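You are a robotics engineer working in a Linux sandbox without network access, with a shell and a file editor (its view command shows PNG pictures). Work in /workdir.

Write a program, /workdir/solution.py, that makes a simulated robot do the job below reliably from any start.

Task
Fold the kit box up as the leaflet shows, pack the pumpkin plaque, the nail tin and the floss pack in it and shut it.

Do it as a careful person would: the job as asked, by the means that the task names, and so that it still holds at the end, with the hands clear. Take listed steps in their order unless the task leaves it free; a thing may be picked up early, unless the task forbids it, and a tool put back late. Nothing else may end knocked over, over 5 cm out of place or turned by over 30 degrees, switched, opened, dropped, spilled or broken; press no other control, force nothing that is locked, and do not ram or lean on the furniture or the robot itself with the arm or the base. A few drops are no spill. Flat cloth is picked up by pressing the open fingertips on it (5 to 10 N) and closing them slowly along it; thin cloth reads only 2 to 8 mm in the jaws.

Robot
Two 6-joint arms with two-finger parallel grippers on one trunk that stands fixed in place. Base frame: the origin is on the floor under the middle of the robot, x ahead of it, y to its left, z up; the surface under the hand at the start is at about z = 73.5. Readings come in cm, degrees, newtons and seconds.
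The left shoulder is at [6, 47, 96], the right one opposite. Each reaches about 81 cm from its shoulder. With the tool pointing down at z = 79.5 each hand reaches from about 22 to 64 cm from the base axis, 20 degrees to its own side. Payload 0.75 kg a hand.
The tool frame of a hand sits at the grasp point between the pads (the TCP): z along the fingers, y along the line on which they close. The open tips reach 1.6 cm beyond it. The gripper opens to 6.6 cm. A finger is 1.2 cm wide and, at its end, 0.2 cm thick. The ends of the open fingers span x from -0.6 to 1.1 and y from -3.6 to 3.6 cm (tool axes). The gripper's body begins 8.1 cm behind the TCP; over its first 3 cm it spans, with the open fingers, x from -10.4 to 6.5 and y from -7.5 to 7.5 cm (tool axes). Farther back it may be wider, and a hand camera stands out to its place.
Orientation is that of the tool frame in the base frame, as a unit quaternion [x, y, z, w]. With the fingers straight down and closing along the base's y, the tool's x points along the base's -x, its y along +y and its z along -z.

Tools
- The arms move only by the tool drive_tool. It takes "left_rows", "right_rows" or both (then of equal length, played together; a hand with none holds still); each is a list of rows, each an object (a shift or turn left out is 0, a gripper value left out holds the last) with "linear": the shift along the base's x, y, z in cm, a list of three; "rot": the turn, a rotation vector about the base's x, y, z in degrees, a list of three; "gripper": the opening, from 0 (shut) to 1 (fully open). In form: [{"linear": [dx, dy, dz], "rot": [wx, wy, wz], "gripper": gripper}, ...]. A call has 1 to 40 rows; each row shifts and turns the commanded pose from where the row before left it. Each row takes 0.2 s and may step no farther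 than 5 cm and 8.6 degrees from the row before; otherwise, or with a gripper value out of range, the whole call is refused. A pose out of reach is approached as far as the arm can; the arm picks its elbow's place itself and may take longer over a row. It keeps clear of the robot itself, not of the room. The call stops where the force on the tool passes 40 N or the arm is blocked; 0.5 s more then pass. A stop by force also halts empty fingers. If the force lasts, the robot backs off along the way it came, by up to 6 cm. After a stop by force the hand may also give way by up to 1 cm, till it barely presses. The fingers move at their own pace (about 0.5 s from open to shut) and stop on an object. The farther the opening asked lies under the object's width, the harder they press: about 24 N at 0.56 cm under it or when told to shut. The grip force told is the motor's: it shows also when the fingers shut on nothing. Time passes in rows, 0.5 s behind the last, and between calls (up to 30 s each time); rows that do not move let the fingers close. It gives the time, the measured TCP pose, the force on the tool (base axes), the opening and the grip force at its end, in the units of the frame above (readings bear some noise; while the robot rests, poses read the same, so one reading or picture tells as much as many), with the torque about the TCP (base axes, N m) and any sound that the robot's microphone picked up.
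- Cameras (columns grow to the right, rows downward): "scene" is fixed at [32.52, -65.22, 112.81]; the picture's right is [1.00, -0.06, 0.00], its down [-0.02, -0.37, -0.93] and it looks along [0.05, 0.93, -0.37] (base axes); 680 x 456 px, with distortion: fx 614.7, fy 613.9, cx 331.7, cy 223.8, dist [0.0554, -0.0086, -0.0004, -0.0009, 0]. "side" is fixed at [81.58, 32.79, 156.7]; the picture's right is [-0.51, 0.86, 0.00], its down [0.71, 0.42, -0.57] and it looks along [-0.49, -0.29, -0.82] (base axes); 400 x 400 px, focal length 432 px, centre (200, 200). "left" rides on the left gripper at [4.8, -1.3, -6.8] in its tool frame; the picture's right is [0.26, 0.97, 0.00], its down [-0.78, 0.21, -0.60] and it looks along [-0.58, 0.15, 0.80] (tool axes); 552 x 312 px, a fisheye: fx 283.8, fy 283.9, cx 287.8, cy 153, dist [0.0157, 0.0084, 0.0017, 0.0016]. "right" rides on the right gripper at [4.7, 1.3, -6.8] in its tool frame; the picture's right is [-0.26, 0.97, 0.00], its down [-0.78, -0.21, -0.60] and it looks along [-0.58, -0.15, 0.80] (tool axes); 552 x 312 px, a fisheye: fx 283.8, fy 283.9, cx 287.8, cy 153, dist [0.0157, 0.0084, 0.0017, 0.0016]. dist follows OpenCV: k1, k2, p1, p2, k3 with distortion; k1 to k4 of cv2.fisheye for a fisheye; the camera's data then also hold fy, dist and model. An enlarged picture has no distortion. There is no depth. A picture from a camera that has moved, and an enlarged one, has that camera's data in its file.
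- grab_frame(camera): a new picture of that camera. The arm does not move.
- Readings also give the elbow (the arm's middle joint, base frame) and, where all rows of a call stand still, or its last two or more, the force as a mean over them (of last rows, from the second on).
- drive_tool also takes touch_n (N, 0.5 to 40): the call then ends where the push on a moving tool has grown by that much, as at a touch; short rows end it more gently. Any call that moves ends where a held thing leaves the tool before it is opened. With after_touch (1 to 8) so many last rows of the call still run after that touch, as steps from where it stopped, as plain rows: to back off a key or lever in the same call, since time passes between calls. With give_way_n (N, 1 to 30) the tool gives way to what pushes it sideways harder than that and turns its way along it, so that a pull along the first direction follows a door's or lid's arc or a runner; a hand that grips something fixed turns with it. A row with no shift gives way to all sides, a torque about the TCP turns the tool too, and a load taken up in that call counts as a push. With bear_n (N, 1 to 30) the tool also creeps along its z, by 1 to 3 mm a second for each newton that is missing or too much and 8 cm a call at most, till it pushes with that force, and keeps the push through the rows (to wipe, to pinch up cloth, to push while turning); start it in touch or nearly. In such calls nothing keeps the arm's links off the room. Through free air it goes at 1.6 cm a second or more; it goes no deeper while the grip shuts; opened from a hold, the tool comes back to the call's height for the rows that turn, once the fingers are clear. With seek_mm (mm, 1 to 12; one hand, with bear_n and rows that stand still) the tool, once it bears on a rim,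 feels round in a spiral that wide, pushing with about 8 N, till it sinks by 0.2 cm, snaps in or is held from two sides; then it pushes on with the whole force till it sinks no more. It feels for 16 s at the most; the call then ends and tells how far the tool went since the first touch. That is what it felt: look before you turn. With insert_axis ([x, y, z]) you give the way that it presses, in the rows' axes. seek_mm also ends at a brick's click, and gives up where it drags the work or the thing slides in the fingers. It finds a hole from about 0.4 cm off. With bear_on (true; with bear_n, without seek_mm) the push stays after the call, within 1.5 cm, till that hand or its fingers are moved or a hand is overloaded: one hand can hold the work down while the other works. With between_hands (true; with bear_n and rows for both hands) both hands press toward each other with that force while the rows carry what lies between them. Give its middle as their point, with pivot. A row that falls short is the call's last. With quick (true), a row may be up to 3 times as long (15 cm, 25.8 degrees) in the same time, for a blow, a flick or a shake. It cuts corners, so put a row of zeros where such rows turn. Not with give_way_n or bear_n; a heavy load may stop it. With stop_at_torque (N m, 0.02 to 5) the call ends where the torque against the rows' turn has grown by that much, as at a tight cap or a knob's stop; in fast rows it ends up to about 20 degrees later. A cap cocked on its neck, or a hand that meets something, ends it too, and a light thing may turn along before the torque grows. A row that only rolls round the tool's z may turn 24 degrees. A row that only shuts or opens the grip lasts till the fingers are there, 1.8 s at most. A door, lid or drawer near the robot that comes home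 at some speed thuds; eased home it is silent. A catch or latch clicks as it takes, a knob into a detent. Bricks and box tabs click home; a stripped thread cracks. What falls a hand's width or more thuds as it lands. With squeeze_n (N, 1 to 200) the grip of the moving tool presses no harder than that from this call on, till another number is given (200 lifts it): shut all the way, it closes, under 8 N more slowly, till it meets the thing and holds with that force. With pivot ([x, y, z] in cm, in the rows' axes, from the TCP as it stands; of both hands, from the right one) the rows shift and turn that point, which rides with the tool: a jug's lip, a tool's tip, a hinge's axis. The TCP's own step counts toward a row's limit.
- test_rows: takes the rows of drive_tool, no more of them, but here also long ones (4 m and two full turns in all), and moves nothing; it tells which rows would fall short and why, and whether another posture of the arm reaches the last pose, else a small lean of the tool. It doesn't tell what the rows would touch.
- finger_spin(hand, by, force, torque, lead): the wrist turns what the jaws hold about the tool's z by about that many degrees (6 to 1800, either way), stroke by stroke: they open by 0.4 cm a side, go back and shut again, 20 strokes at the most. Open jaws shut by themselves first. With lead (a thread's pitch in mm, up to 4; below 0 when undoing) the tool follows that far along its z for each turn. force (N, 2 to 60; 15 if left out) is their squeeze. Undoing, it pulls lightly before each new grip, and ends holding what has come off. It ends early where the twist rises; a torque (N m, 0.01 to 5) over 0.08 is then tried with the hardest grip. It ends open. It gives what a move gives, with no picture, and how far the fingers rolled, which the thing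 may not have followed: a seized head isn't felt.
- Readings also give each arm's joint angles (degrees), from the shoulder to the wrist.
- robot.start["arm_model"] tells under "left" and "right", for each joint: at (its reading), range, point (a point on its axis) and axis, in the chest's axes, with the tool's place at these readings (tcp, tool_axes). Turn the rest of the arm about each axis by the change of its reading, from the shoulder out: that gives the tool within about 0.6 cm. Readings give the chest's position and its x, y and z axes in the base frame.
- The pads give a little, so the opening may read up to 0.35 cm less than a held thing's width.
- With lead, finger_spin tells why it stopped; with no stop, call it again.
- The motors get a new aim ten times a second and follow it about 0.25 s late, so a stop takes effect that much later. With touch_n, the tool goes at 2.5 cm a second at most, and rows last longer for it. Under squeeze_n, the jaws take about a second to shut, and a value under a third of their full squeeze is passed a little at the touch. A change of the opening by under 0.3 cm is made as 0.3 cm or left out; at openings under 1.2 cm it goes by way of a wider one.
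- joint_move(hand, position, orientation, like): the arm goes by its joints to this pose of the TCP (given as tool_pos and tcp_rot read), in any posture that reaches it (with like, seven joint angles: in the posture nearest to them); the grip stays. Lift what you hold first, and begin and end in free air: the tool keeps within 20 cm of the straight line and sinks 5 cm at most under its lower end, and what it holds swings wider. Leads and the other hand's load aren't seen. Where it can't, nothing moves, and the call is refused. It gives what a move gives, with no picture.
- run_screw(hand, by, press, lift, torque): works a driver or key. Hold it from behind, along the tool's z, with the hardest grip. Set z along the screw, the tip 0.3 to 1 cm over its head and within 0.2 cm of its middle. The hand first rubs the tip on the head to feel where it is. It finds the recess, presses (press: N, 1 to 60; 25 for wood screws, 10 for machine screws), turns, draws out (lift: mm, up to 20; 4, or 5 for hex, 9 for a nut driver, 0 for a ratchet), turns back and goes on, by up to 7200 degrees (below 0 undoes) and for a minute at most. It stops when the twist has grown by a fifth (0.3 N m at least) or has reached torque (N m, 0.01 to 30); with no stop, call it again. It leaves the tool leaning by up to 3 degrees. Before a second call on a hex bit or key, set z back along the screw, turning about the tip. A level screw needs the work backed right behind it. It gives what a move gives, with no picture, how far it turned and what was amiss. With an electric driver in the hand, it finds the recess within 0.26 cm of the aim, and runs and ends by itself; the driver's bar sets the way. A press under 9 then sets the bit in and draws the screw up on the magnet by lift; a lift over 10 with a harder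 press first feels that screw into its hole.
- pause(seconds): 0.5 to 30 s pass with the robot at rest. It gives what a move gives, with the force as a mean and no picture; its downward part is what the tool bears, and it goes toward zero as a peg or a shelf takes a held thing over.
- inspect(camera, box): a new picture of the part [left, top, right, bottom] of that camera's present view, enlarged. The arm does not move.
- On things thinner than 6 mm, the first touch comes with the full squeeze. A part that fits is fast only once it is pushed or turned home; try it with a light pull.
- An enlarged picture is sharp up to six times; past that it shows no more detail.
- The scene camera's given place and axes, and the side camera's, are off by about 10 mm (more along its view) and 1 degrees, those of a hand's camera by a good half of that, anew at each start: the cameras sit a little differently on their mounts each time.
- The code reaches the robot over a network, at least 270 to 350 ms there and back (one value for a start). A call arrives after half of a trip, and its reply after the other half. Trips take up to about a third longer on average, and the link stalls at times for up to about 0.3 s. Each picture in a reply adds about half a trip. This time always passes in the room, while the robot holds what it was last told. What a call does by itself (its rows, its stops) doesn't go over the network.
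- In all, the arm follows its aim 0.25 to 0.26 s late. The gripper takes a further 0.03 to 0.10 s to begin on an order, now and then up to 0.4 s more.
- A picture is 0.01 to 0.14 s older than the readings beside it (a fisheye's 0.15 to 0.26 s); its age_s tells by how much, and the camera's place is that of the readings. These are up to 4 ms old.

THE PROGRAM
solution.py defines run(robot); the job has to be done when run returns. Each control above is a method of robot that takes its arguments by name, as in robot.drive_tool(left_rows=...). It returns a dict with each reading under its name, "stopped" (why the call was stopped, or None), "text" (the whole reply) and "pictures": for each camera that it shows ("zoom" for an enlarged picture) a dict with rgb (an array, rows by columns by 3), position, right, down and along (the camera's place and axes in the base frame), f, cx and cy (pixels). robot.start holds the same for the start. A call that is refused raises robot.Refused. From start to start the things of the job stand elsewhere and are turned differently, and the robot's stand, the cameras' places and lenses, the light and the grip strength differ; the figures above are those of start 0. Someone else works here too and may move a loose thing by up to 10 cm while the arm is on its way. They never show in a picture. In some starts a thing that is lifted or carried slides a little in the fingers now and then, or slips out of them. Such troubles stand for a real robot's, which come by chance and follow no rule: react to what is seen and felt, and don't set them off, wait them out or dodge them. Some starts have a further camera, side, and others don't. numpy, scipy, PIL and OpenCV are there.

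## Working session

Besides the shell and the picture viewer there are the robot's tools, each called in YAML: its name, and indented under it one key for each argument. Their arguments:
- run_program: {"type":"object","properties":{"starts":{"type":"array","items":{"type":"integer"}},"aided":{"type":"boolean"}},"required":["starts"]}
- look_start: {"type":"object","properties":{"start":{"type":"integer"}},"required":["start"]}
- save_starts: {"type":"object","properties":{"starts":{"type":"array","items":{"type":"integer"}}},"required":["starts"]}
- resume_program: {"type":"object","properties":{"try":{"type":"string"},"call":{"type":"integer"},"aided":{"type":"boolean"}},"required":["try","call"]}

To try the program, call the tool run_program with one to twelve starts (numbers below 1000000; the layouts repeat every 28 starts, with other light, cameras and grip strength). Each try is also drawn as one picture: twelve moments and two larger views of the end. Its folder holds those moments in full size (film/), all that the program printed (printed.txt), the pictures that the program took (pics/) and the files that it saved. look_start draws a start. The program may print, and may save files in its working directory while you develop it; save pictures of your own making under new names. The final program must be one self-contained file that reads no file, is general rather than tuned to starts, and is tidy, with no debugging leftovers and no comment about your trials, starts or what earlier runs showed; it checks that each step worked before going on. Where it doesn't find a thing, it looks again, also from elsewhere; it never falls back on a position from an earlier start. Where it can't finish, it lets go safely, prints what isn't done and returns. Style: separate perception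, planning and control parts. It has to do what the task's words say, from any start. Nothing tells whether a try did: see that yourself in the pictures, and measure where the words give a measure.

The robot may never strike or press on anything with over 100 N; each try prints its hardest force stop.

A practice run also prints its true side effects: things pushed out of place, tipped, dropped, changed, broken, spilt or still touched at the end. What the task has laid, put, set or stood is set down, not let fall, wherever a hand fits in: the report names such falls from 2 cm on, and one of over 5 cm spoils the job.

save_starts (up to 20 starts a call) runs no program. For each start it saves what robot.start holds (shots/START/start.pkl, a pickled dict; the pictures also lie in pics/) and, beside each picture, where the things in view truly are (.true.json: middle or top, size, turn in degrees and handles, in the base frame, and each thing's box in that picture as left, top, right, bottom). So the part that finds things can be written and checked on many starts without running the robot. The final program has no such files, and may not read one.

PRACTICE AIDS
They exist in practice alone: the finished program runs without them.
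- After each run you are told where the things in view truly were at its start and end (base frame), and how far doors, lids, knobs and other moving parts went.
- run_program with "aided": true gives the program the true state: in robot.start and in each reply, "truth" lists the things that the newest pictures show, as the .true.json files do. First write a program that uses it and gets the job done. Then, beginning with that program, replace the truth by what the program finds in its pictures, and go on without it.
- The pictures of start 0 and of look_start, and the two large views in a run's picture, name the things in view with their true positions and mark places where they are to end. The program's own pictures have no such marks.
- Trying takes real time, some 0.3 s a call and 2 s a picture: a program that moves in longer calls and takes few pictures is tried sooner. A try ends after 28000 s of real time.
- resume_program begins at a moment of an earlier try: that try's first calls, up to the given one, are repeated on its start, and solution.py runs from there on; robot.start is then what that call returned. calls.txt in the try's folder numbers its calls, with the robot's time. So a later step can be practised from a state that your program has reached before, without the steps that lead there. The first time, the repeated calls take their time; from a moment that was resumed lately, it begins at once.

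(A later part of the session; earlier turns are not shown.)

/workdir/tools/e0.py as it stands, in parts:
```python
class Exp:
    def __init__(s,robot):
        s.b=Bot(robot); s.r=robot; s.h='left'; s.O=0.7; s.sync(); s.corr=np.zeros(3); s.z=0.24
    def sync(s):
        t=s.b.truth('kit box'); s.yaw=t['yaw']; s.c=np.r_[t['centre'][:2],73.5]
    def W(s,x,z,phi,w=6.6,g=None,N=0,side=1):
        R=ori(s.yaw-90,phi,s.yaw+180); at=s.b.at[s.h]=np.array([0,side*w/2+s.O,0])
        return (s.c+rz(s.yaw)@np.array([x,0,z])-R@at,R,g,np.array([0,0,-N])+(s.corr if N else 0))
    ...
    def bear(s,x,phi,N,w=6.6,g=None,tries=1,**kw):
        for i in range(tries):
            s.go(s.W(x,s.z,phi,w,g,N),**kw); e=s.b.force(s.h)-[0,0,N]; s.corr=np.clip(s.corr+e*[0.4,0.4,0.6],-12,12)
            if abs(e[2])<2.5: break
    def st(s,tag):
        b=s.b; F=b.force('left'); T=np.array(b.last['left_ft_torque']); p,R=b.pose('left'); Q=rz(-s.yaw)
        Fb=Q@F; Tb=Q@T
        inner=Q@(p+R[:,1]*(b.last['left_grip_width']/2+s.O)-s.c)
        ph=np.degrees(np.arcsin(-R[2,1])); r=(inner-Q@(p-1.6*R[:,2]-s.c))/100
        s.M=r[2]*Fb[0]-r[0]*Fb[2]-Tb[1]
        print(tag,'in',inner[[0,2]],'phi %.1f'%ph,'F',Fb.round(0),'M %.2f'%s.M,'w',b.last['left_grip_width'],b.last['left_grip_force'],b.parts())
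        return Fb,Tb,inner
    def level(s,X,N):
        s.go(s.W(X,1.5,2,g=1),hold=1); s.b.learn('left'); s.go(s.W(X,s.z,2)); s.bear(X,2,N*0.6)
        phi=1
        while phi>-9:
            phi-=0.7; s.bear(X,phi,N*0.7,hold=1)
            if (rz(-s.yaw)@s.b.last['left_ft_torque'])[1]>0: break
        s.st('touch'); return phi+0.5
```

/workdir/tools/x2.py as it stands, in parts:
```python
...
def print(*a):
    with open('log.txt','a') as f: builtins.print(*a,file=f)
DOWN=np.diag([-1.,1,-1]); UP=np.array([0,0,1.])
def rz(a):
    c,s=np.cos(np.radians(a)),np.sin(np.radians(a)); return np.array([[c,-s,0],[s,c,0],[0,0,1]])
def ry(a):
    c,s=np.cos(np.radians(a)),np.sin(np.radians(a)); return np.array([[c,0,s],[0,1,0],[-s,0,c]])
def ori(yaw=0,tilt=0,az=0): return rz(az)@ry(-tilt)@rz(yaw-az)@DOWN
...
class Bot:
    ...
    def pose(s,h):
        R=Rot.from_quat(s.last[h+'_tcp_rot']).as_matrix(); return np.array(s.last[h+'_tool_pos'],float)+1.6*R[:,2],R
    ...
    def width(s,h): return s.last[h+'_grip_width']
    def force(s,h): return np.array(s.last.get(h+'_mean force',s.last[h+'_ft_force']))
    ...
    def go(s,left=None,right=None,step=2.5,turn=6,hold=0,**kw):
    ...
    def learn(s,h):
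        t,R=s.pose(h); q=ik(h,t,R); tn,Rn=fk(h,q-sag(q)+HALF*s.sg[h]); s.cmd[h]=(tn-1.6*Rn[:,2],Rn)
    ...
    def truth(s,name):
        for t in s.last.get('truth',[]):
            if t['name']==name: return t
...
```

View /workdir/pics/m.png

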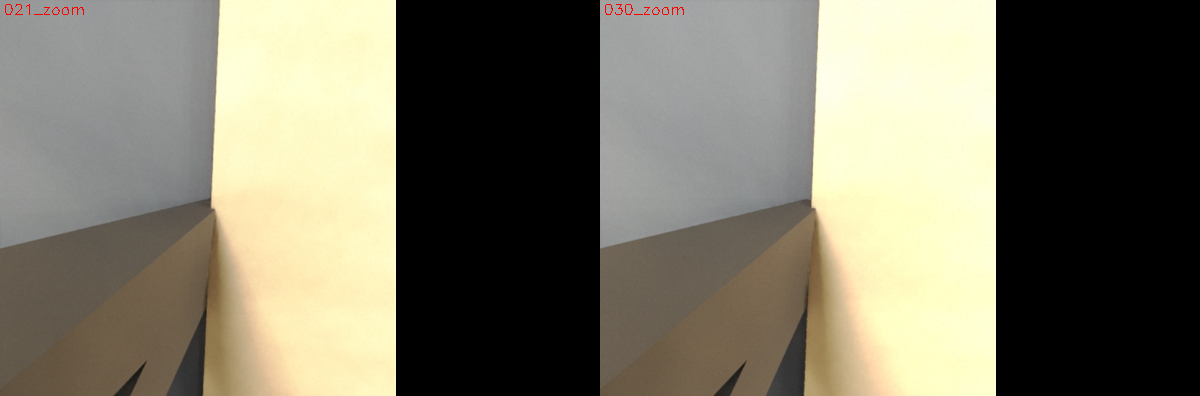

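```bash
cd /workdir && cat > tools/e.py <<'EOF'
def run(robot):
    e=Exp(robot); b=e.b
    b.go(left=[e.W(3,12,3,g=1)],right=[([35,-30,100],ori())])
    X=-6.1; N=24
    p0=e.level(X,N)-0.3
    for gap,top in((0,12),(1.0,12),(1.6,12),(0,30)):
        e.corr*=0; e.bear(X,p0+gap,N-12,6.0); e.bear(X,p0+gap,N,6.0,tries=3)
        e.go(e.W(X,e.z,p0+gap,6.0,5.2/6.6,N),hold=4,squeeze_n=6); w=b.width('left')
        e.go(e.W(X,e.z,p0+gap,6.0,(w-0.36)/6.6,N),hold=3,squeeze_n=200); e.st('squeeze')
        for d in np.arange(1.5,top+.1,1.5):
            e.bear(X,p0+gap+d,N,6.0,turn=2); e.st(d)
            if b.last['left_grip_force']<3: break
        e.go(e.W(X,e.z,p0+gap+d,6.0,None,8)); e.go(e.W(X,e.z,p0+gap+d,6.0,1,8),hold=1)
        e.go(e.W(X,1.2,p0+d)); e.sync(); e.go(e.W(X,1.5,p0+1),e.W(X,1.0,p0+1),hold=1); b.learn('left'); e.go(e.W(X,e.z,p0+1))
EOF
cat tools/x2.py tools/e0.py tools/e.py > solution.py
```

```text
(no output)
```

run_program:
  starts: [0]
  aided: true

```text
start 0: the program ran to its end; ended at 88 s after 66 calls; force stops 0; side effects: kit is still touched; picture: runs/026_start0/film.png
truly, at the start (base frame, cm): kit box middle [43.6, 11.3, 73.6], turned -8.0 degrees; pumpkin plaque middle [51.8, -13.0, 74.3], turned 15.0 degrees; kit box inside top [43.7, 11.5, 73.8], turned -8.0 degrees; nail tin middle [25.9, -10.8, 74.3], turned -17.0 degrees; floss pack middle [38.0, -11.8, 74.3], turned -117.0 degrees; string pin middle [38.8, -18.6, 75.9], turned -90.0 degrees; string pin middle [34.8, -18.6, 75.9], turned -90.0 degrees; string pin middle [42.8, -18.6, 75.9], turned -90.0 degrees; string pin middle [38.8, -23.4, 75.9], turned -90.0 degrees; string pin middle [30.8, -18.6, 75.9], turned -90.0 degrees; string pin middle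 [34.8, -23.4, 75.9], turned -90.0 degrees; string pin middle [42.8, -23.4, 75.9], turned -90.0 degrees; string pin middle [30.8, -23.4, 75.9], turned -90.0 degrees; string pin middle [26.8, -18.6, 75.9], turned -90.0 degrees; pin holder middle [34.8, -21.0, 74.5], turned -90.0 degrees; string pin middle [26.8, -23.4, 75.9], turned -90.0 degrees
truly, at the end (base frame, cm): kit box middle [43.8, 11.4, 73.6], turned -7.0 degrees; pumpkin plaque middle [51.8, -13.0, 74.3], turned 15.0 degrees; kit box inside top [43.8, 11.6, 73.8], turned -7.0 degrees; nail tin middle [25.9, -10.8, 74.3], turned -17.0 degrees; floss pack middle [38.0, -11.8, 74.3], turned -117.0 degrees; kit box left side middle [33.6, 12.8, 73.7], turned to 0.1 degrees (shut 90.0, open 0.0); kit box left front ear middle [32.2, 2.6, 73.7], turned to 0.5 degrees (shut 90.0, open 0.0); kit box left back ear middle [34.9, 22.9, 73.7], turned to 0.1 degrees (shut 90.0, open 0.0); kit box front wall middle [42.5, 1.2, 73.7], turned to 0.0 degrees (shut 90.0, open 0.0); kit box back wall middle [45.1, 21.7, 73.6], turned to 0.0 degrees (shut 90.0, open 0.0); kit box wall top middle [42.1, -1.8, 73.7], turned to 0.0 degrees (shut 90.0, open 0.0); kit box inner wall middle [41.7, -4.7, 73.7], turned to 0.0 degrees (shut 90.0, open 0.0); kit box right side middle [54.0, 10.1, 73.7], turned to 0.0 degrees (shut 90.0, open 0.0); kit box left lid wing middle [37.3, 32.9, 73.7], turned to 0.0 degrees (shut 90.0, open 0.0); kit box right front ear middle [52.7, -0.1, 73.7], turned to 0.0 degrees (shut 90.0, open 0.0); kit box lid middle [46.4, 31.4, 73.6], turned to -0.0 degrees (shut 90.0, open 0.0)
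truly, parts that move: kit box left side turns from 90 (shut) to 0 (open) degrees: -0 at the start, -0 to 7.8 on the way, 0.1 at the end; kit box front wall turns from 90 (shut) to 0 (open) degrees: -0 at the start, -0 to -0 on the way, 0 at the end; kit box back wall turns from 90 (shut) to 0 (open) degrees: -0 at the start, -0 to -0 on the way, 0 at the end; kit box right side turns from 90 (shut) to 0 (open) degrees: -0 at the start, -0 to -0 on the way, 0 at the end; kit box wall top turns from 90 (shut) to 0 (open) degrees: -0 at the start, -0 to -0 on the way, 0 at the end; kit box left front ear turns from 90 (shut) to 0 (open) degrees: -0 at the start, -0 to 0.5 on the way, 0.5 at the end; kit box left back ear turns from 90 (shut) to 0 (open) degrees: 0 at the start, 0 to 0.1 on the way, 0.1 at the end; kit box right front ear turns from 90 (shut) to 0 (open) degrees: -0 at the start, -0 to -0 on the way, 0 at the end
```

```bash
cd /workdir && cat $(ls -d runs/* | tail -1)/log.txt | sed 's/,73.6.*t0//'
```

```text
touch in [-6.13  0.22] phi -0.7 F [ 3. -3. 14.] M -1.10 w 6.59 0.1 box 43.6,11.3
squeeze in [-6.22  0.21] phi -0.6 F [ 1.  0. 22.] M 0.00 w 6.15 7.0 box 43.5,11.3
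1.5 in [-6.21  0.21] phi 0.6 F [-2.  3. 25.] M -0.03 w 6.13 7.2 box 43.5,11.3 ls=1.4
3.0 in [-6.24  0.22] phi 2.3 F [-1.  0. 24.] M 0.04 w 6.13 6.8 box 43.5,11.3 ls=3.4
4.5 in [-6.25  0.23] phi 3.7 F [-1.  0. 24.] M 0.02 w 6.13 6.6 box 43.5,11.3 ls=5.0
6.0 in [-6.27  0.23] phi 5.1 F [ 1. -1. 23.] M 0.14 w 6.11 6.6 box 43.5,11.3 ls=6.7
7.5 in [-6.3   0.23] phi 6.5 F [ 1. -1. 23.] M 0.02 w 5.88 0.8 box 43.5,11.3
squeeze in [-6.27  0.21] phi 0.6 F [ 3. -2. 23.] M -0.19 w 6.09 9.1 box 43.7,11.4
1.5 in [-6.33  0.23] phi 1.8 F [ 1.  0. 20.] M -0.07 w 5.84 2.3 box 43.6,11.4
squeeze in [-6.24  0.21] phi 1.1 F [ 2.  0. 25.] M -0.22 w 6.13 7.3 box 43.6,11.4
1.5 in [-6.26  0.22] phi 2.1 F [ 0.  2. 23.] M -0.01 w 5.88 0.6 box 43.6,11.4
squeeze in [-6.12  0.21] phi -0.8 F [ 2. -2. 16.] M -0.10 w 6.3 7.2 box 43.7,11.4
1.5 in [-6.09  0.21] phi 0.7 F [-3.  2. 22.] M 0.02 w 6.3 6.8 box 43.7,11.4 ls=1.8
3.0 in [-6.15  0.23] phi 2.0 F [-0.  1. 22.] M 0.05 w 6.3 6.9 box 43.7,11.4 ls=3.3
4.5 in [-6.12  0.22] phi 3.5 F [ 0. -1. 23.] M 0.04 w 6.28 6.8 box 43.7,11.4 ls=5.3
6.0 in [-6.13  0.23] phi 5.0 F [-1.  1. 24.] M 0.10 w 6.28 5.6 box 43.7,11.4 ls=7.0
7.5 in [-6.13  0.23] phi 6.3 F [-1. -0. 26.] M 0.12 w 6.28 6.8 box 43.7,11.4 ls=7.8
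9.0 in [-6.2   0.24] phi 7.9 F [ 1. -2. 21.] M 0.01 w 6.05 0.8 box 43.7,11.5
```

```bash
cd /workdir && python - <<'EOF'
s=open('tools/e0.py').read()
s=s.replace("s.z=0.24","s.z=0.24; s.p=0; s.psi=0")
s=s.replace("R=ori(s.yaw-90,phi,s.yaw+180); at=s.b.at[s.h]=np.array([0,side*w/2+s.O,0])","R=rz(s.yaw)@ry(phi)@rz(s.psi)@Rot.from_euler('x',s.p,degrees=True).as_matrix()@ori(-90); at=s.b.at[s.h]=np.array([-0.55*np.sign(s.p),side*w/2+s.O,0])")
s=s.replace("inner=Q@(p+R[:,1]*(b.last['left_grip_width']/2+s.O)-s.c)","inner=Q@(p+R@[-0.55*np.sign(s.p),b.last['left_grip_width']/2+s.O,0]-s.c)")
s=s.replace("s.b.learn('left'); s.go(s.W(X,s.z,2)); s.bear(X,2,N*0.6)","""s.b.learn('left')
        for z in np.arange(0.7,-1,-0.2):
            s.go(s.W(X,z,2),hold=1)
            if s.b.force('left')[2]>3.5: break
        s.z=s.st('contact')[2][2]-0.03; s.corr*=0; s.bear(X,2,N*0.6)""")
open('tools/e0.py','w').write(s)
EOF
cat > tools/e.py <<'EOF'
def run(robot):
    e=Exp(robot); b=e.b
    b.go(left=[e.W(3,12,3,g=1)],right=[([35,-30,100],ori())])
    X=-6.1; N=24
    for e.p,e.psi in((8,8),(-8,-8),(8,-8),(-8,8)):
        print(e.p,e.psi)
        e.go(e.W(X,2.5,2)); p0=e.level(X,N)-0.3; gap=1.0
        e.corr*=0; e.bear(X,p0+gap,N-12,6.0); e.bear(X,p0+gap,N,6.0,tries=3)
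        e.go(e.W(X,e.z,p0+gap,6.0,5.0/6.6,N),hold=5,squeeze_n=10); e.st('squeeze')
        for d in np.arange(3,12.1,3):
            e.bear(X,p0+gap+d,N,6.0,turn=2); e.st(d)
            if b.last['left_grip_force']<3: break
        e.go(e.W(X,e.z,p0+gap+d,6.0,None,8)); e.go(e.W(X,e.z,p0+gap+d,6.0,1,8),hold=1)
        e.go(e.W(X,2,p0+d)); e.sync()
EOF
cat tools/x2.py tools/e0.py tools/e.py > solution.py
```

```text
(no output)
```

run_program:
  starts: [0]
  aided: true

```text
start 0: the program ran to its end; ended at 115 s after 84 calls; force stops 0; side effects: none; picture: runs/027_start0/film.png
truly, at the start (base frame, cm): kit box middle [43.6, 11.3, 73.6], turned -8.0 degrees; pumpkin plaque middle [51.8, -13.0, 74.3], turned 15.0 degrees; kit box inside top [43.7, 11.5, 73.8], turned -8.0 degrees; nail tin middle [25.9, -10.8, 74.3], turned -17.0 degrees; floss pack middle [38.0, -11.8, 74.3], turned -117.0 degrees; string pin middle [38.8, -18.6, 75.9], turned -90.0 degrees; string pin middle [34.8, -18.6, 75.9], turned -90.0 degrees; string pin middle [42.8, -18.6, 75.9], turned -90.0 degrees; string pin middle [38.8, -23.4, 75.9], turned -90.0 degrees; string pin middle [30.8, -18.6, 75.9], turned -90.0 degrees; string pin middle [34.8, -23.4, 75.9], turned -90.0 degrees; string pin middle [42.8, -23.4, 75.9], turned -90.0 degrees; string pin middle [30.8, -23.4, 75.9], turned -90.0 degrees; string pin middle [26.8, -18.6, 75.9], turned -90.0 degrees; pin holder middle [34.8, -21.0, 74.5], turned -90.0 degrees; string pin middle [26.8, -23.4, 75.9], turned -90.0 degrees
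truly, at the end (base frame, cm): kit box middle [44.2, 11.7, 73.7], turned -7.0 degrees; pumpkin plaque middle [51.8, -13.0, 74.3], turned 15.0 degrees; kit box inside top [44.2, 11.8, 73.8], turned -7.0 degrees; nail tin middle [25.9, -10.8, 74.3], turned -17.0 degrees; floss pack middle [38.0, -11.8, 74.3], turned -117.0 degrees; kit box left side middle [33.9, 12.9, 73.7], turned to 0.0 degrees (shut 90.0, open 0.0); kit box left front ear middle [32.7, 2.7, 73.7], turned to 0.0 degrees (shut 90.0, open 0.0); kit box left back ear middle [35.1, 23.0, 73.7], turned to 0.0 degrees (shut 90.0, open 0.0); kit box front wall middle [43.0, 1.4, 73.7], turned to 0.0 degrees (shut 90.0, open 0.0); kit box back wall middle [45.4, 21.9, 73.6], turned to -0.0 degrees (shut 90.0, open 0.0); kit box wall top middle [42.6, -1.6, 73.7], turned to -0.0 degrees (shut 90.0, open 0.0); kit box inner wall middle [42.3, -4.5, 73.7], turned to -0.0 degrees (shut 90.0, open 0.0); kit box right side middle [54.4, 10.5, 73.7], turned to 0.0 degrees (shut 90.0, open 0.0); kit box left lid wing middle [37.4, 33.0, 73.7], turned to 0.0 degrees (shut 90.0, open 0.0); kit box right front ear middle [53.2, 0.3, 73.7], turned to 0.0 degrees (shut 90.0, open 0.0); kit box right back ear middle [55.6, 20.6, 73.7], turned to 0.0 degrees (shut 90.0, open 0.0)
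truly, parts that move: kit box left side turns from 90 (shut) to 0 (open) degrees: -0 at the start, -0 to 9.8 on the way, 0 at the end; kit box front wall turns from 90 (shut) to 0 (open) degrees: -0 at the start, -0 to -0 on the way, 0 at the end; kit box back wall turns from 90 (shut) to 0 (open) degrees: -0 at the start, -0 to -0 on the way, -0 at the end; kit box right side turns from 90 (shut) to 0 (open) degrees: -0 at the start, -0 to -0 on the way, 0 at the end; kit box wall top turns from 90 (shut) to 0 (open) degrees: -0 at the start, -0 to -0 on the way, -0 at the end; kit box left front ear turns from 90 (shut) to 0 (open) degrees: -0 at the start, -0 to -0 on the way, 0 at the end; kit box left back ear turns from 90 (shut) to 0 (open) degrees: 0 at the start, 0 to 0 on the way, 0 at the end; kit box right front ear turns from 90 (shut) to 0 (open) degrees: -0 at the start, -0 to -0 on the way, 0 at the end
```

```bash
cd /workdir && cat $(ls -d runs/* | tail -1)/log.txt | sed 's/,73.6.*t0//'
```

```text
8 8
contact in [-6.25  0.08] phi 2.2 F [-2.  2.  5.] M -0.09 w 6.57 0.1 box 43.7,11.3
touch in [-6.24  0.09] phi -0.4 F [ 4. -2. 16.] M -1.06 w 6.59 0.0 box 43.7,11.3
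squeeze in [-6.3   0.07] phi 0.4 F [ 1.  1. 14.] M 0.01 w 6.11 9.2 box 43.6,11.3
3.0 in [-6.33  0.04] phi 3.3 F [-3.  3. 23.] M 0.06 w 6.03 9.2 box 43.6,11.3 ls=3.5
6.0 in [-6.35  0.06] phi 6.3 F [-1.  1. 22.] M 0.12 w 6.03 8.1 box 43.6,11.3 ls=6.9
9.0 in [-6.37  0.05] phi 8.7 F [-1.  0. 23.] M 0.19 w 6.03 9.1 box 43.6,11.3 ls=9.8
12.0 in [-6.83  0.08] phi 12.3 F [ 4. -3. 21.] M -0.16 w 5.1 0.0 box 43.2,11.4
-8 -8
contact in [-6.34  0.36] phi 2.4 F [-2.  1.  5.] M -0.16 w 6.55 0.0 box 43.8,11.3
touch in [-6.27  0.38] phi -1.2 F [ 2. -2. 15.] M -1.15 w 6.55 0.0 box 43.8,11.3
squeeze in [-6.4   0.37] phi 0.2 F [ 2. -2. 18.] M -0.17 w 5.98 8.6 box 43.7,11.3
3.0 in [-6.56  0.39] phi 2.7 F [ 2. -0. 20.] M 0.05 w 5.12 1.8 box 43.5,11.4
8 -8
contact in [-6.09  0.1 ] phi 1.8 F [-2.  1.  4.] M -0.11 w 6.57 0.0 box 44.0,11.4
touch in [-6.27  0.13] phi -1.1 F [ 2. -1. 16.] M -1.28 w 6.59 0.1 box 44.0,11.4,73.7 -7 t0
squeeze in [-6.31  0.06] phi -0.2 F [ 1. -2. 24.] M -0.34 w 6.47 8.4 box 43.9,11.4
3.0 in [-6.48  0.11] phi 2.1 F [ 3. -2. 20.] M -0.01 w 5.21 3.7 box 43.8,11.4
6.0 in [-6.49  0.1 ] phi 4.7 F [ 2. -1. 22.] M 0.03 w 5.17 2.1 box 43.8,11.4
-8 8
contact in [-5.92  0.34] phi 1.5 F [-1.  2.  6.] M -0.19 w 6.55 0.1 box 44.3,11.3
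touch in [-6.21  0.33] phi -0.6 F [ 2. -1. 16.] M -1.28 w 6.55 0.0 box 44.1,11.5
squeeze in [-6.29  0.33] phi 0.3 F [ 3. -2. 20.] M 0.04 w 6.09 8.8 box 44.0,11.6
3.0 in [-6.46  0.34] phi 2.9 F [ 2. -1. 19.] M -0.03 w 5.1 2.1 box 43.9,11.6
```

```bash
cd /workdir
cat > tools/e.py <<'EOF'
def run(robot):
    e=Exp(robot); b=e.b; real=e.st
    b.go(left=[e.W(3,12,3,g=1)],right=[([35,-30,100],ori())])
    X=-6.2; N=17
    for e.p,e.psi in((0,0),(8,8),(8,0),(0,8),(16,8),(16,16),(-8,-8),(-16,-8),(-16,-16),(0,-8),(-8,0),(30,8),(-30,-8)):
        e.go(e.W(X,2.5,2)); p0=e.level(X,N); pt=np.degrees(np.arcsin(-b.pose('left')[1][2,1]))
        e.bear(X,p0,N,6.1,tries=2)
        e.go(e.W(X,e.z,p0,6.1,5.3/6.6,N),hold=5,squeeze_n=5); w=b.width('left')
        for k in range(6):
            p0-=0.35; e.bear(X,p0,N,6.1)
            if (rz(-e.yaw)@b.last['left_ft_torque'])[1]>-0.25: break
        e.st('low'); out=[]
        for d in np.arange(2,14.1,1.5):
            e.bear(X,p0+d,N,6.1,turn=2)
            if b.width('left')<w-0.25: break
            out.append('%.1f/%.1f'%(b.truth('kit box left side')['now'],b.last['left_grip_force']))
        print('RES',e.p,e.psi,'z %.2f'%e.z,'w',w,*out[-4:])
        e.go(e.W(X,e.z,p0+d,6.0,None,8)); e.go(e.W(X,e.z,p0+d,6.0,1,8),hold=1)
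        e.go(e.W(X,2,p0+d)); e.sync()
EOF
cat tools/x2.py tools/e0.py tools/e.py > solution.py
```

```text
(no output)
```

run_program:
  starts: [0]
  aided: true

```text
start 0: the program ran to its end; ended at 370 s after 292 calls; force stops 0; side effects: none; picture: runs/028_start0/film.png
truly, at the start (base frame, cm): kit box middle [43.6, 11.3, 73.6], turned -8.0 degrees; pumpkin plaque middle [51.8, -13.0, 74.3], turned 15.0 degrees; kit box inside top [43.7, 11.5, 73.8], turned -8.0 degrees; nail tin middle [25.9, -10.8, 74.3], turned -17.0 degrees; floss pack middle [38.0, -11.8, 74.3], turned -117.0 degrees; string pin middle [38.8, -18.6, 75.9], turned -90.0 degrees; string pin middle [34.8, -18.6, 75.9], turned -90.0 degrees; string pin middle [42.8, -18.6, 75.9], turned -90.0 degrees; string pin middle [38.8, -23.4, 75.9], turned -90.0 degrees; string pin middle [30.8, -18.6, 75.9], turned -90.0 degrees; string pin middle [34.8, -23.4, 75.9], turned -90.0 degrees; string pin middle [42.8, -23.4, 75.9], turned -90.0 degrees; string pin middle [30.8, -23.4, 75.9], turned -90.0 degrees; string pin middle [26.8, -18.6, 75.9], turned -90.0 degrees; pin holder middle [34.8, -21.0, 74.5], turned -90.0 degrees; string pin middle [26.8, -23.4, 75.9], turned -90.0 degrees
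truly, at the end (base frame, cm): kit box middle [45.5, 11.5, 73.7], turned -4.0 degrees; pumpkin plaque middle [51.8, -13.0, 74.3], turned 15.0 degrees; kit box inside top [45.5, 11.7, 73.8], turned -4.0 degrees; nail tin middle [25.9, -10.8, 74.3], turned -17.0 degrees; floss pack middle [38.0, -11.8, 74.3], turned -117.0 degrees; kit box left side middle [35.2, 12.2, 73.7], turned to 0.7 degrees (shut 90.0, open 0.0); kit box left back ear middle [35.9, 22.4, 73.7], turned to 0.0 degrees (shut 90.0, open 0.0); kit box left front ear middle [34.5, 2.0, 73.7], turned to 0.0 degrees (shut 90.0, open 0.0); kit box back wall middle [46.2, 21.8, 73.7], turned to -0.0 degrees (shut 90.0, open 0.0); kit box front wall middle [44.8, 1.2, 73.7], turned to 0.0 degrees (shut 90.0, open 0.0); kit box wall top middle [44.6, -1.8, 73.7], turned to -0.0 degrees (shut 90.0, open 0.0); kit box inner wall middle [44.4, -4.7, 73.7], turned to -0.0 degrees (shut 90.0, open 0.0); kit box left lid wing middle [37.7, 32.5, 73.7], turned to 0.0 degrees (shut 90.0, open 0.0); kit box right side middle [55.8, 10.8, 73.7], turned to 0.0 degrees (shut 90.0, open 0.0); kit box lid middle [46.9, 31.6, 73.6], turned to 0.0 degrees (shut 90.0, open 0.0); kit box right back ear middle [56.5, 21.0, 73.7], turned to 0.0 degrees (shut 90.0, open 0.0)
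truly, parts that move: kit box left side turns from 90 (shut) to 0 (open) degrees: -0 at the start, -0 to 10.1 on the way, 0.7 at the end; kit box front wall turns from 90 (shut) to 0 (open) degrees: -0 at the start, -0 to -0 on the way, 0 at the end; kit box back wall turns from 90 (shut) to 0 (open) degrees: -0 at the start, -0 to -0 on the way, -0 at the end; kit box right side turns from 90 (shut) to 0 (open) degrees: -0 at the start, -0 to -0 on the way, 0 at the end; kit box wall top turns from 90 (shut) to 0 (open) degrees: -0 at the start, -0 to -0 on the way, -0 at the end; kit box left front ear turns from 90 (shut) to 0 (open) degrees: -0 at the start, -0 to -0 on the way, 0 at the end; kit box left back ear turns from 90 (shut) to 0 (open) degrees: 0 at the start, 0 to 0 on the way, 0 at the end; kit box right front ear turns from 90 (shut) to 0 (open) degrees: -0 at the start, -0 to -0 on the way, 0 at the end
```

```bash
cd /workdir && cat $(ls -d runs/* | tail -1)/log.txt | sed 's/,73.6.*t0//' | grep -v -e contact -e touch
```

```text
low in [-6.45  0.23] phi -0.4 F [ 3. -2. 12.] M -0.25 w 5.96 3.6 box 43.5,11.3
RES 0 0 z 0.21 w 5.96 1.9/3.7 3.6/3.9 5.3/3.0
low in [-6.6   0.09] phi -0.5 F [ 1. -2. 14.] M -0.47 w 6.05 4.3 box 43.5,11.3 ls=0.6
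RES 8 8 z 0.05 w 6.4
low in [-6.35  0.08] phi -0.7 F [ 3. -2. 15.] M -0.47 w 6.09 6.2 box 43.7,11.3
RES 8 0 z 0.08 w 6.09 0.9/5.9 2.3/5.5 4.1/4.8
low in [-6.7   0.23] phi -1.0 F [-1.  2. 20.] M -1.01 w 5.67 3.6 box 43.8,11.3
RES 0 8 z 0.19 w 6.09
low in [-6.05 -0.01] phi -0.4 F [ 4. -4. 11.] M -0.57 w 6.38 2.6 box 44.0,11.2 ls=1.1
RES 16 8 z -0.07 w 6.47 4.6/3.2 6.3/4.1 7.3/3.4 7.7/3.8
low in [-6.23 -0.02] phi -0.0 F [ 3. -4. 11.] M -0.59 w 6.4 2.5 box 44.3,11.2
RES 16 16 z -0.04 w 6.43 5.0/4.6 6.6/5.1 8.4/4.7 10.1/5.1
low in [-6.5   0.38] phi -1.3 F [ 3. -3. 14.] M -0.33 w 5.82 6.1 box 44.4,11.3
RES -8 -8 z 0.35 w 5.82 3.3/5.4 5.2/5.0 6.7/5.1 8.3/4.5
low in [-6.39  0.54] phi -1.3 F [ 5. -4. 14.] M -0.62 w 5.86 3.6 box 44.5,11.4
RES -16 -8 z 0.51 w 5.92 3.2/3.8 4.6/2.8 6.4/3.2 7.1/3.8
low in [-6.43  0.56] phi -1.7 F [ 1. -1. 18.] M -1.01 w 5.94 2.8 box 44.7,11.3
RES -16 -16 z 0.54 w 6.09 3.7/4.5 5.2/4.5 6.9/4.2 8.5/4.3
low in [-6.57  0.24] phi -0.9 F [ 2. -3. 12.] M -0.31 w 5.98 5.8 box 45.0,11.2
RES 0 -8 z 0.21 w 6.01 1.7/5.5 3.2/5.5 5.2/5.2 6.6/4.9
low in [-6.52  0.36] phi -1.1 F [ 4. -4. 11.] M -0.46 w 5.73 2.4 box 45.1,11.3
RES -8 0 z 0.33 w 5.84 3.8/4.6 5.2/4.7 6.7/5.5 7.2/5.8
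low in [-6.09 -0.25] phi 0.1 F [ 2. -4. 16.] M -0.73 w 6.49 4.0 box 45.3,11.3
RES 30 8 z -0.29 w 6.53 2.2/4.2 4.3/4.0 5.9/4.2 7.3/4.0
low in [-6.51  0.76] phi -1.2 F [ 3. -1. 22.] M -0.81 w 5.69 4.6 box 45.3,11.6
RES -30 -8 z 0.77 w 6.01
```

```bash
cd /workdir
python - <<'EOF'
s=open('/workdir/tools/e0.py').read()
s+='''    def scoop(s,X,top=24,N=22,F=15):
        b=s.b; s.p,s.psi=14,12
        s.go(s.W(X,2.5,2)); p0=s.level(X,N)+0.2
        s.bear(X,p0,N,6.2,tries=2)
        s.go(s.W(X,s.z,p0,6.2,5.0/6.6,N),hold=5,squeeze_n=4)
        for k in range(6):
            p0-=0.3; s.bear(X,p0,N,6.2); s.st('low')
            if s.M<-0.4: break
        s.bear(X,p0+1.2,N,6.2); s.bear(X,p0+1.2,N,6.2,hold=3,squeeze_n=F); s.st('firm')
        for d in np.linspace(0,top,4)[1:]: s.bear(X,p0+d,N,6.1,turn=2); s.st(d)
        s.release(X,p0+top); s.p=s.psi=0; s.z=0.23; return p0
    def release(s,X,phi):
        w=s.b.width('left'); s.corr*=0
        s.go(s.W(X,s.z,phi,w,None,6)); s.go(s.W(X,s.z,phi,6.6,1,4),hold=1); s.go(s.W(X,1.5,phi)); s.sync()
    def land(s,X,phi,N):
        s.go(s.W(X,1.8,phi),s.W(X,1.2,phi),hold=1); s.b.learn('left'); s.go(s.W(X,s.z,phi)); s.corr*=0; s.bear(X,phi,N*0.6); s.bear(X,phi,N); s.st('land')
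'''
open('/workdir/tools/e0.py','w').write(s)
EOF
cat > tools/e.py <<'EOF'
def run(robot):
    e=Exp(robot); b=e.b
    b.go(left=[e.W(3,12,3,g=1)],right=[([35,-30,100],ori())])
    p0=e.scoop(-6.5)
    X=-6.3; N=20; e.land(X,0,N)
    e.bear(X,0,N,5.9,3.5/6.6,hold=4,squeeze_n=12); e.st('squeeze')
    for d in(10,20,30,38,45): e.bear(X,d,N,b.width('left'),turn=2.5); e.st(d)
    e.release(X,45)
    X=-6.9; p0=2; N=14; e.land(X,p0,N)
    for w in(5,4.2,3.4,2.6,1.8,1.0):
        e.bear(X,p0,N,w,w/6.6,hold=1,squeeze_n=200); e.st('close')
    for top,wait in((0,0),(0,15),(20,0),(40,0),(40,0),(40,15),(50,0)):
        e.bear(X,p0,N,0.8,0,hold=3)
        for a in np.arange(10,top+1,10): e.bear(X,a,N,0.8,0,turn=4)
        e.st('top')
        if wait: b.last=robot.pause(seconds=wait); e.st('waited')
        e.corr*=0; e.bear(X,p0,8,0.8,0,turn=4); e.corr*=0
        e.bear(X,p0,8,5.0,5.0/6.6,step=0.7,hold=2); e.st('open')
EOF
cat tools/x2.py tools/e0.py tools/e.py > solution.py
```

```text
(no output)
```

run_program:
  starts: [0]
  aided: true

```text
start 0: the program crashed; ended at 169 s after 89 calls; force stops 1, the hardest at 40 N; side effects: kit left side is still touched; picture: runs/029_start0/film.png
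truly, at the start (base frame, cm): kit box middle [43.6, 11.3, 73.6], turned -8.0 degrees; pumpkin plaque middle [51.8, -13.0, 74.3], turned 15.0 degrees; kit box inside top [43.7, 11.5, 73.8], turned -8.0 degrees; nail tin middle [25.9, -10.8, 74.3], turned -17.0 degrees; floss pack middle [38.0, -11.8, 74.3], turned -117.0 degrees; string pin middle [38.8, -18.6, 75.9], turned -90.0 degrees; string pin middle [34.8, -18.6, 75.9], turned -90.0 degrees; string pin middle [42.8, -18.6, 75.9], turned -90.0 degrees; string pin middle [38.8, -23.4, 75.9], turned -90.0 degrees; string pin middle [30.8, -18.6, 75.9], turned -90.0 degrees; string pin middle [34.8, -23.4, 75.9], turned -90.0 degrees; string pin middle [42.8, -23.4, 75.9], turned -90.0 degrees; string pin middle [30.8, -23.4, 75.9], turned -90.0 degrees; string pin middle [26.8, -18.6, 75.9], turned -90.0 degrees; pin holder middle [34.8, -21.0, 74.5], turned -90.0 degrees; string pin middle [26.8, -23.4, 75.9], turned -90.0 degrees
truly, at the end (base frame, cm): kit box middle [47.7, 7.3, 74.9], turned -11.0 degrees; pumpkin plaque middle [53.7, -14.1, 74.3], turned 13.0 degrees; kit box inside top [47.7, 7.5, 75.1], turned -11.0 degrees; nail tin middle [25.9, -10.8, 74.3], turned -17.0 degrees; floss pack middle [39.3, -14.0, 74.3], turned -134.0 degrees; kit box left side middle [37.6, 9.2, 73.7], turned to 9.4 degrees (shut 90.0, open 0.0); kit box left back ear middle [39.6, 19.3, 73.7], turned to 0.6 degrees (shut 90.0, open 0.0); kit box left front ear middle [35.7, -0.9, 73.7], turned to 0.1 degrees (shut 90.0, open 0.0); kit box back wall middle [49.6, 17.4, 75.0], turned to 2.5 degrees (shut 90.0, open 0.0); kit box front wall middle [45.7, -2.9, 75.0], turned to 1.3 degrees (shut 90.0, open 0.0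); kit box left lid wing middle [42.4, 29.1, 74.1], turned to 1.6 degrees (shut 90.0, open 0.0); kit box wall top middle [45.2, -5.8, 75.0], turned to -0.0 degrees (shut 90.0, open 0.0); kit box lid middle [51.3, 27.1, 75.5], turned to 0.8 degrees (shut 90.0, open 0.0); kit box inner wall middle [44.6, -8.7, 75.1], turned to -0.0 degrees (shut 90.0, open 0.0); kit box right side middle [57.7, 5.4, 76.6], turned to -0.0 degrees (shut 90.0, open 0.0); kit box right back ear middle [59.6, 15.5, 76.6], turned to 0.0 degrees (shut 90.0, open 0.0)
truly, parts that move: kit box left side turns from 90 (shut) to 0 (open) degrees: -0 at the start, -0 to 52.9 on the way, 9.4 at the end; kit box front wall turns from 90 (shut) to 0 (open) degrees: -0 at the start, -0 to 2 on the way, 1.3 at the end; kit box back wall turns from 90 (shut) to 0 (open) degrees: -0 at the start, -0 to 3.5 on the way, 2.5 at the end; kit box right side turns from 90 (shut) to 0 (open) degrees: -0 at the start, -0 to -0 on the way, -0 at the end; kit box wall top turns from 90 (shut) to 0 (open) degrees: -0 at the start, -0 to -0 on the way, -0 at the end; kit box left front ear turns from 90 (shut) to 0 (open) degrees: -0 at the start, -0.1 to 0.1 on the way, 0.1 at the end; kit box left back ear turns from 90 (shut) to 0 (open) degrees: 0 at the start, 0 to 0.6 on the way, 0.6 at the end; kit box right front ear turns from 90 (shut) to 0 (open) degrees: -0 at the start, -0 to -0 on the way, 0 at the end
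Traceback (most recent call last):
  File "solution.py", line 157, in run
    for a in np.arange(10,top+1,10): e.bear(X,a,N,0.8,0,turn=4)
                                     ~~~~~~^^^^^^^^^^^^^^^^^^^^
  File "solution.py", line 107, in bear
    s.go(s.W(x,s.z,phi,w,g,N),**kw); e=s.b.force(s.h)-[0,0,N]; s.corr=np.clip(s.corr+e*[0.4,0.4,0.6],-12,12)
    ~~~~^^^^^^^^^^^^^^^^^^^^^^^^^^^
  File "solution.py", line 104, in go
    s.b.go(left=list(way),**kw)
    ~~~~~~^^^^^^^^^^^^^^^^^^^^^
  File "solution.py", line 68, in go
    rr={h:s.rows(h,w,step,turn) for h,w in(('left',left),('right',right)) if w}
          ~~~~~~^^^^^^^^^^^^^^^
  File "solution.py", line 59, in rows
    q=ik(h,t,Rd); assert q is not None,('reach',h,t)
                         ^^^^^^^^^^^^^
AssertionError: ('reach', 'left', array([37.15, 12.13, 74.57]))
```

```bash
cd /workdir && cat $(ls -d runs/* | tail -1)/log.txt | sed 's/,73.6.*t0//'
```

```text
contact in [-6.57 -0.01] phi 1.9 F [-3.  3.  7.] M -0.10 w 6.59 0.0 box 43.6,11.3
touch in [-6.57 -0.01] phi -0.1 F [ 3. -2. 12.] M -0.53 w 6.59 0.1 box 43.6,11.3
low in [-6.6  -0.04] phi 0.2 F [ 6. -3. 12.] M -0.29 w 5.96 5.6 box 43.6,11.3
low in [-6.59 -0.03] phi -0.3 F [ 1. -2. 19.] M -0.39 w 5.96 5.0 box 43.6,11.3
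low in [-6.63 -0.03] phi -0.4 F [ 2. -2. 20.] M -0.91 w 5.9 4.5 box 43.6,11.3
firm in [-6.64 -0.04] phi 0.4 F [-2.  1. 19.] M 0.02 w 5.88 13.9 box 43.6,11.3 ls=0.8
8.0 in [-6.68 -0.02] phi 6.7 F [-2.  1. 25.] M 0.15 w 5.86 12.6 box 43.6,11.3 ls=7.9
16.0 in [-6.97 -0.04] phi 14.7 F [-2.  0. 23.] M 0.29 w 5.54 9.8 box 43.6,11.3 ls=16.1
24.0 in [-7.06 -0.01] phi 22.4 F [-2. -0. 23.] M 0.31 w 5.44 7.6 box 43.6,11.3 ls=24.0
land in [-6.27  0.24] phi -0.2 F [ 1. -1. 22.] M -0.04 w 6.59 0.1 box 44.2,11.2 ls=6.8
squeeze in [-6.46  0.23] phi 0.1 F [-3.  3. 18.] M -0.06 w 5.88 11.4 box 44.0,11.2 ls=7.1
10 in [-6.6   0.22] phi 9.8 F [ 0. -2. 17.] M 0.17 w 5.71 7.3 box 44.0,11.2 ls=17.8
20 in [-7.14  0.26] phi 20.4 F [-3.  2. 19.] M 0.05 w 5.12 11.8 box 44.0,11.2 ls=27.8
30 in [-7.17  0.3 ] phi 30.4 F [-5.  4. 23.] M 0.31 w 5.06 10.3 box 44.0,11.2 ls=38.0
38 in [-7.16  0.34] phi 38.3 F [-5.  2. 22.] M 0.38 w 5.04 11.3 box 44.0,11.2 ls=46.1
45 in [-7.14  0.37] phi 45.0 F [-2.  2. 21.] M 0.38 w 5.02 11.1 box 44.0,11.2 ls=52.7
land in [-6.96  0.23] phi 1.9 F [-0.  2. 18.] M 0.01 w 6.59 1.0 box 44.7,11.1,73.7 -7 t0 ls=25.1
STOP stopped in row 2 (left hand): the force on the tool passed its limit at 40 N (the readings
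close in [-7.35  0.27] phi 2.2 F [ 1. -0.  2.] M -0.07 w 4.98 0.0 box 44.3,11.1,73.7 -8 t0 ls=24.2
close in [-7.55  0.42] phi 2.6 F [-6.  4. 20.] M -0.04 w 4.35 3.4 box 44.4,11.0 ls=26.2
close in [-7.41  0.53] phi 2.7 F [-6.  3. 19.] M -0.13 w 4.01 14.2 box 44.8,10.7,73.7 -9 t0 ls=28.1
close in [-7.32  0.68] phi 2.7 F [-7.  5. 19.] M 0.17 w 3.74 24.3 box 45.0,10.4,73.7 -9 t0 ls=29.7
close in [-7.32  0.69] phi 2.9 F [-7.  5. 18.] M 0.17 w 3.74 24.1 box 45.0,10.4 ls=30.1
close in [-7.31  0.7 ] phi 3.4 F [-8.  5. 19.] M 0.16 w 3.74 23.9 box 45.0,10.4 ls=30.7
top in [-7.31  0.67] phi 3.8 F [-8.  4. 19.] M 0.17 w 3.74 24.1 box 45.1,10.4 ls=31.1
open in [-6.78  0.48] phi 1.7 F [ 4. -2.  0.] M -0.08 w 4.98 0.2 box 45.2,9.6 ls=22.8
top in [-6.47  1.49] phi 1.0 F [-11.   5.  27.] M 0.34 w 2.42 23.9 box 46.5,8.7 ls=36.8
waited in [-6.34  1.5 ] phi 0.9 F [-9.  4. 26.] M 0.27 w 2.42 24.1 box 46.6,8.6 ls=36.7
open in [-6.66  0.6 ] phi 1.6 F [ 4. -3.  1.] M -0.08 w 5.04 0.5 box 45.9,9.0,73.7 -8 t0 ls=18.0
top in [-5.94  1.89] phi 18.1 F [-2.  1. 21.] M 0.49 w 2.54 24.2 box 46.8,7.6 ls=45.4
open in [-6.54  0.6 ] phi 1.5 F [ 4. -3.  1.] M -0.11 w 5.04 0.6 box 46.0,7.7,73.7 -10 t1 ls=14.2
top in [-8.18  0.42] phi 40.3 F [-4.  2.  6.] M 0.14 w 0.0 16.7 box 46.0,7.2,75.2 -12 t11 ls=11.4 bw=3.5 llw=1.0 l=1.0
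open in [-6.65  0.38] phi 1.7 F [ 4. -3. -0.] M -0.15 w 5.04 0.0 box 43.5,7.0,74.9 -16 t9 ls=10.6 bw=2.6 llw=1.1 l=1.1
top in [-8.47  0.38] phi 40.7 F [-4.  3. 13.] M 0.14 w 0.0 18.6 box 46.3,7.4,75.0 -12 t10 ls=10.4 bw=2.8 fw=2.0 llw=1.3 l=1.1
open in [-6.76  0.3 ] phi 1.8 F [ 4. -3. -0.] M -0.15 w 5.0 0.1 box 44.3,7.6,75.0 -14 t10 ls=10.4 bw=2.7 fw=1.4 llw=1.4 l=1.0
top in [-8.51  0.36] phi 40.5 F [-5.  4. 15.] M 0.13 w 0.0 18.8 box 47.1,7.4,74.9 -10 t10 ls=9.5 bw=2.5 fw=1.4 llw=1.5 l=0.9
waited in [-8.5   0.36] phi 40.6 F [-5.  4. 14.] M 0.13 w 0.0 18.8 box 47.1,7.4,74.9 -10 t10 ls=9.5 bw=2.5 fw=1.4 llw=1.5 l=0.9
open in [-6.57  0.27] phi 1.8 F [ 4. -3. -0.] M -0.09 w 5.06 0.1 box 48.6,8.7,74.9 -4 t10 ls=9.6 bw=2.5 fw=1.3 llw=1.6 l=0.9
```

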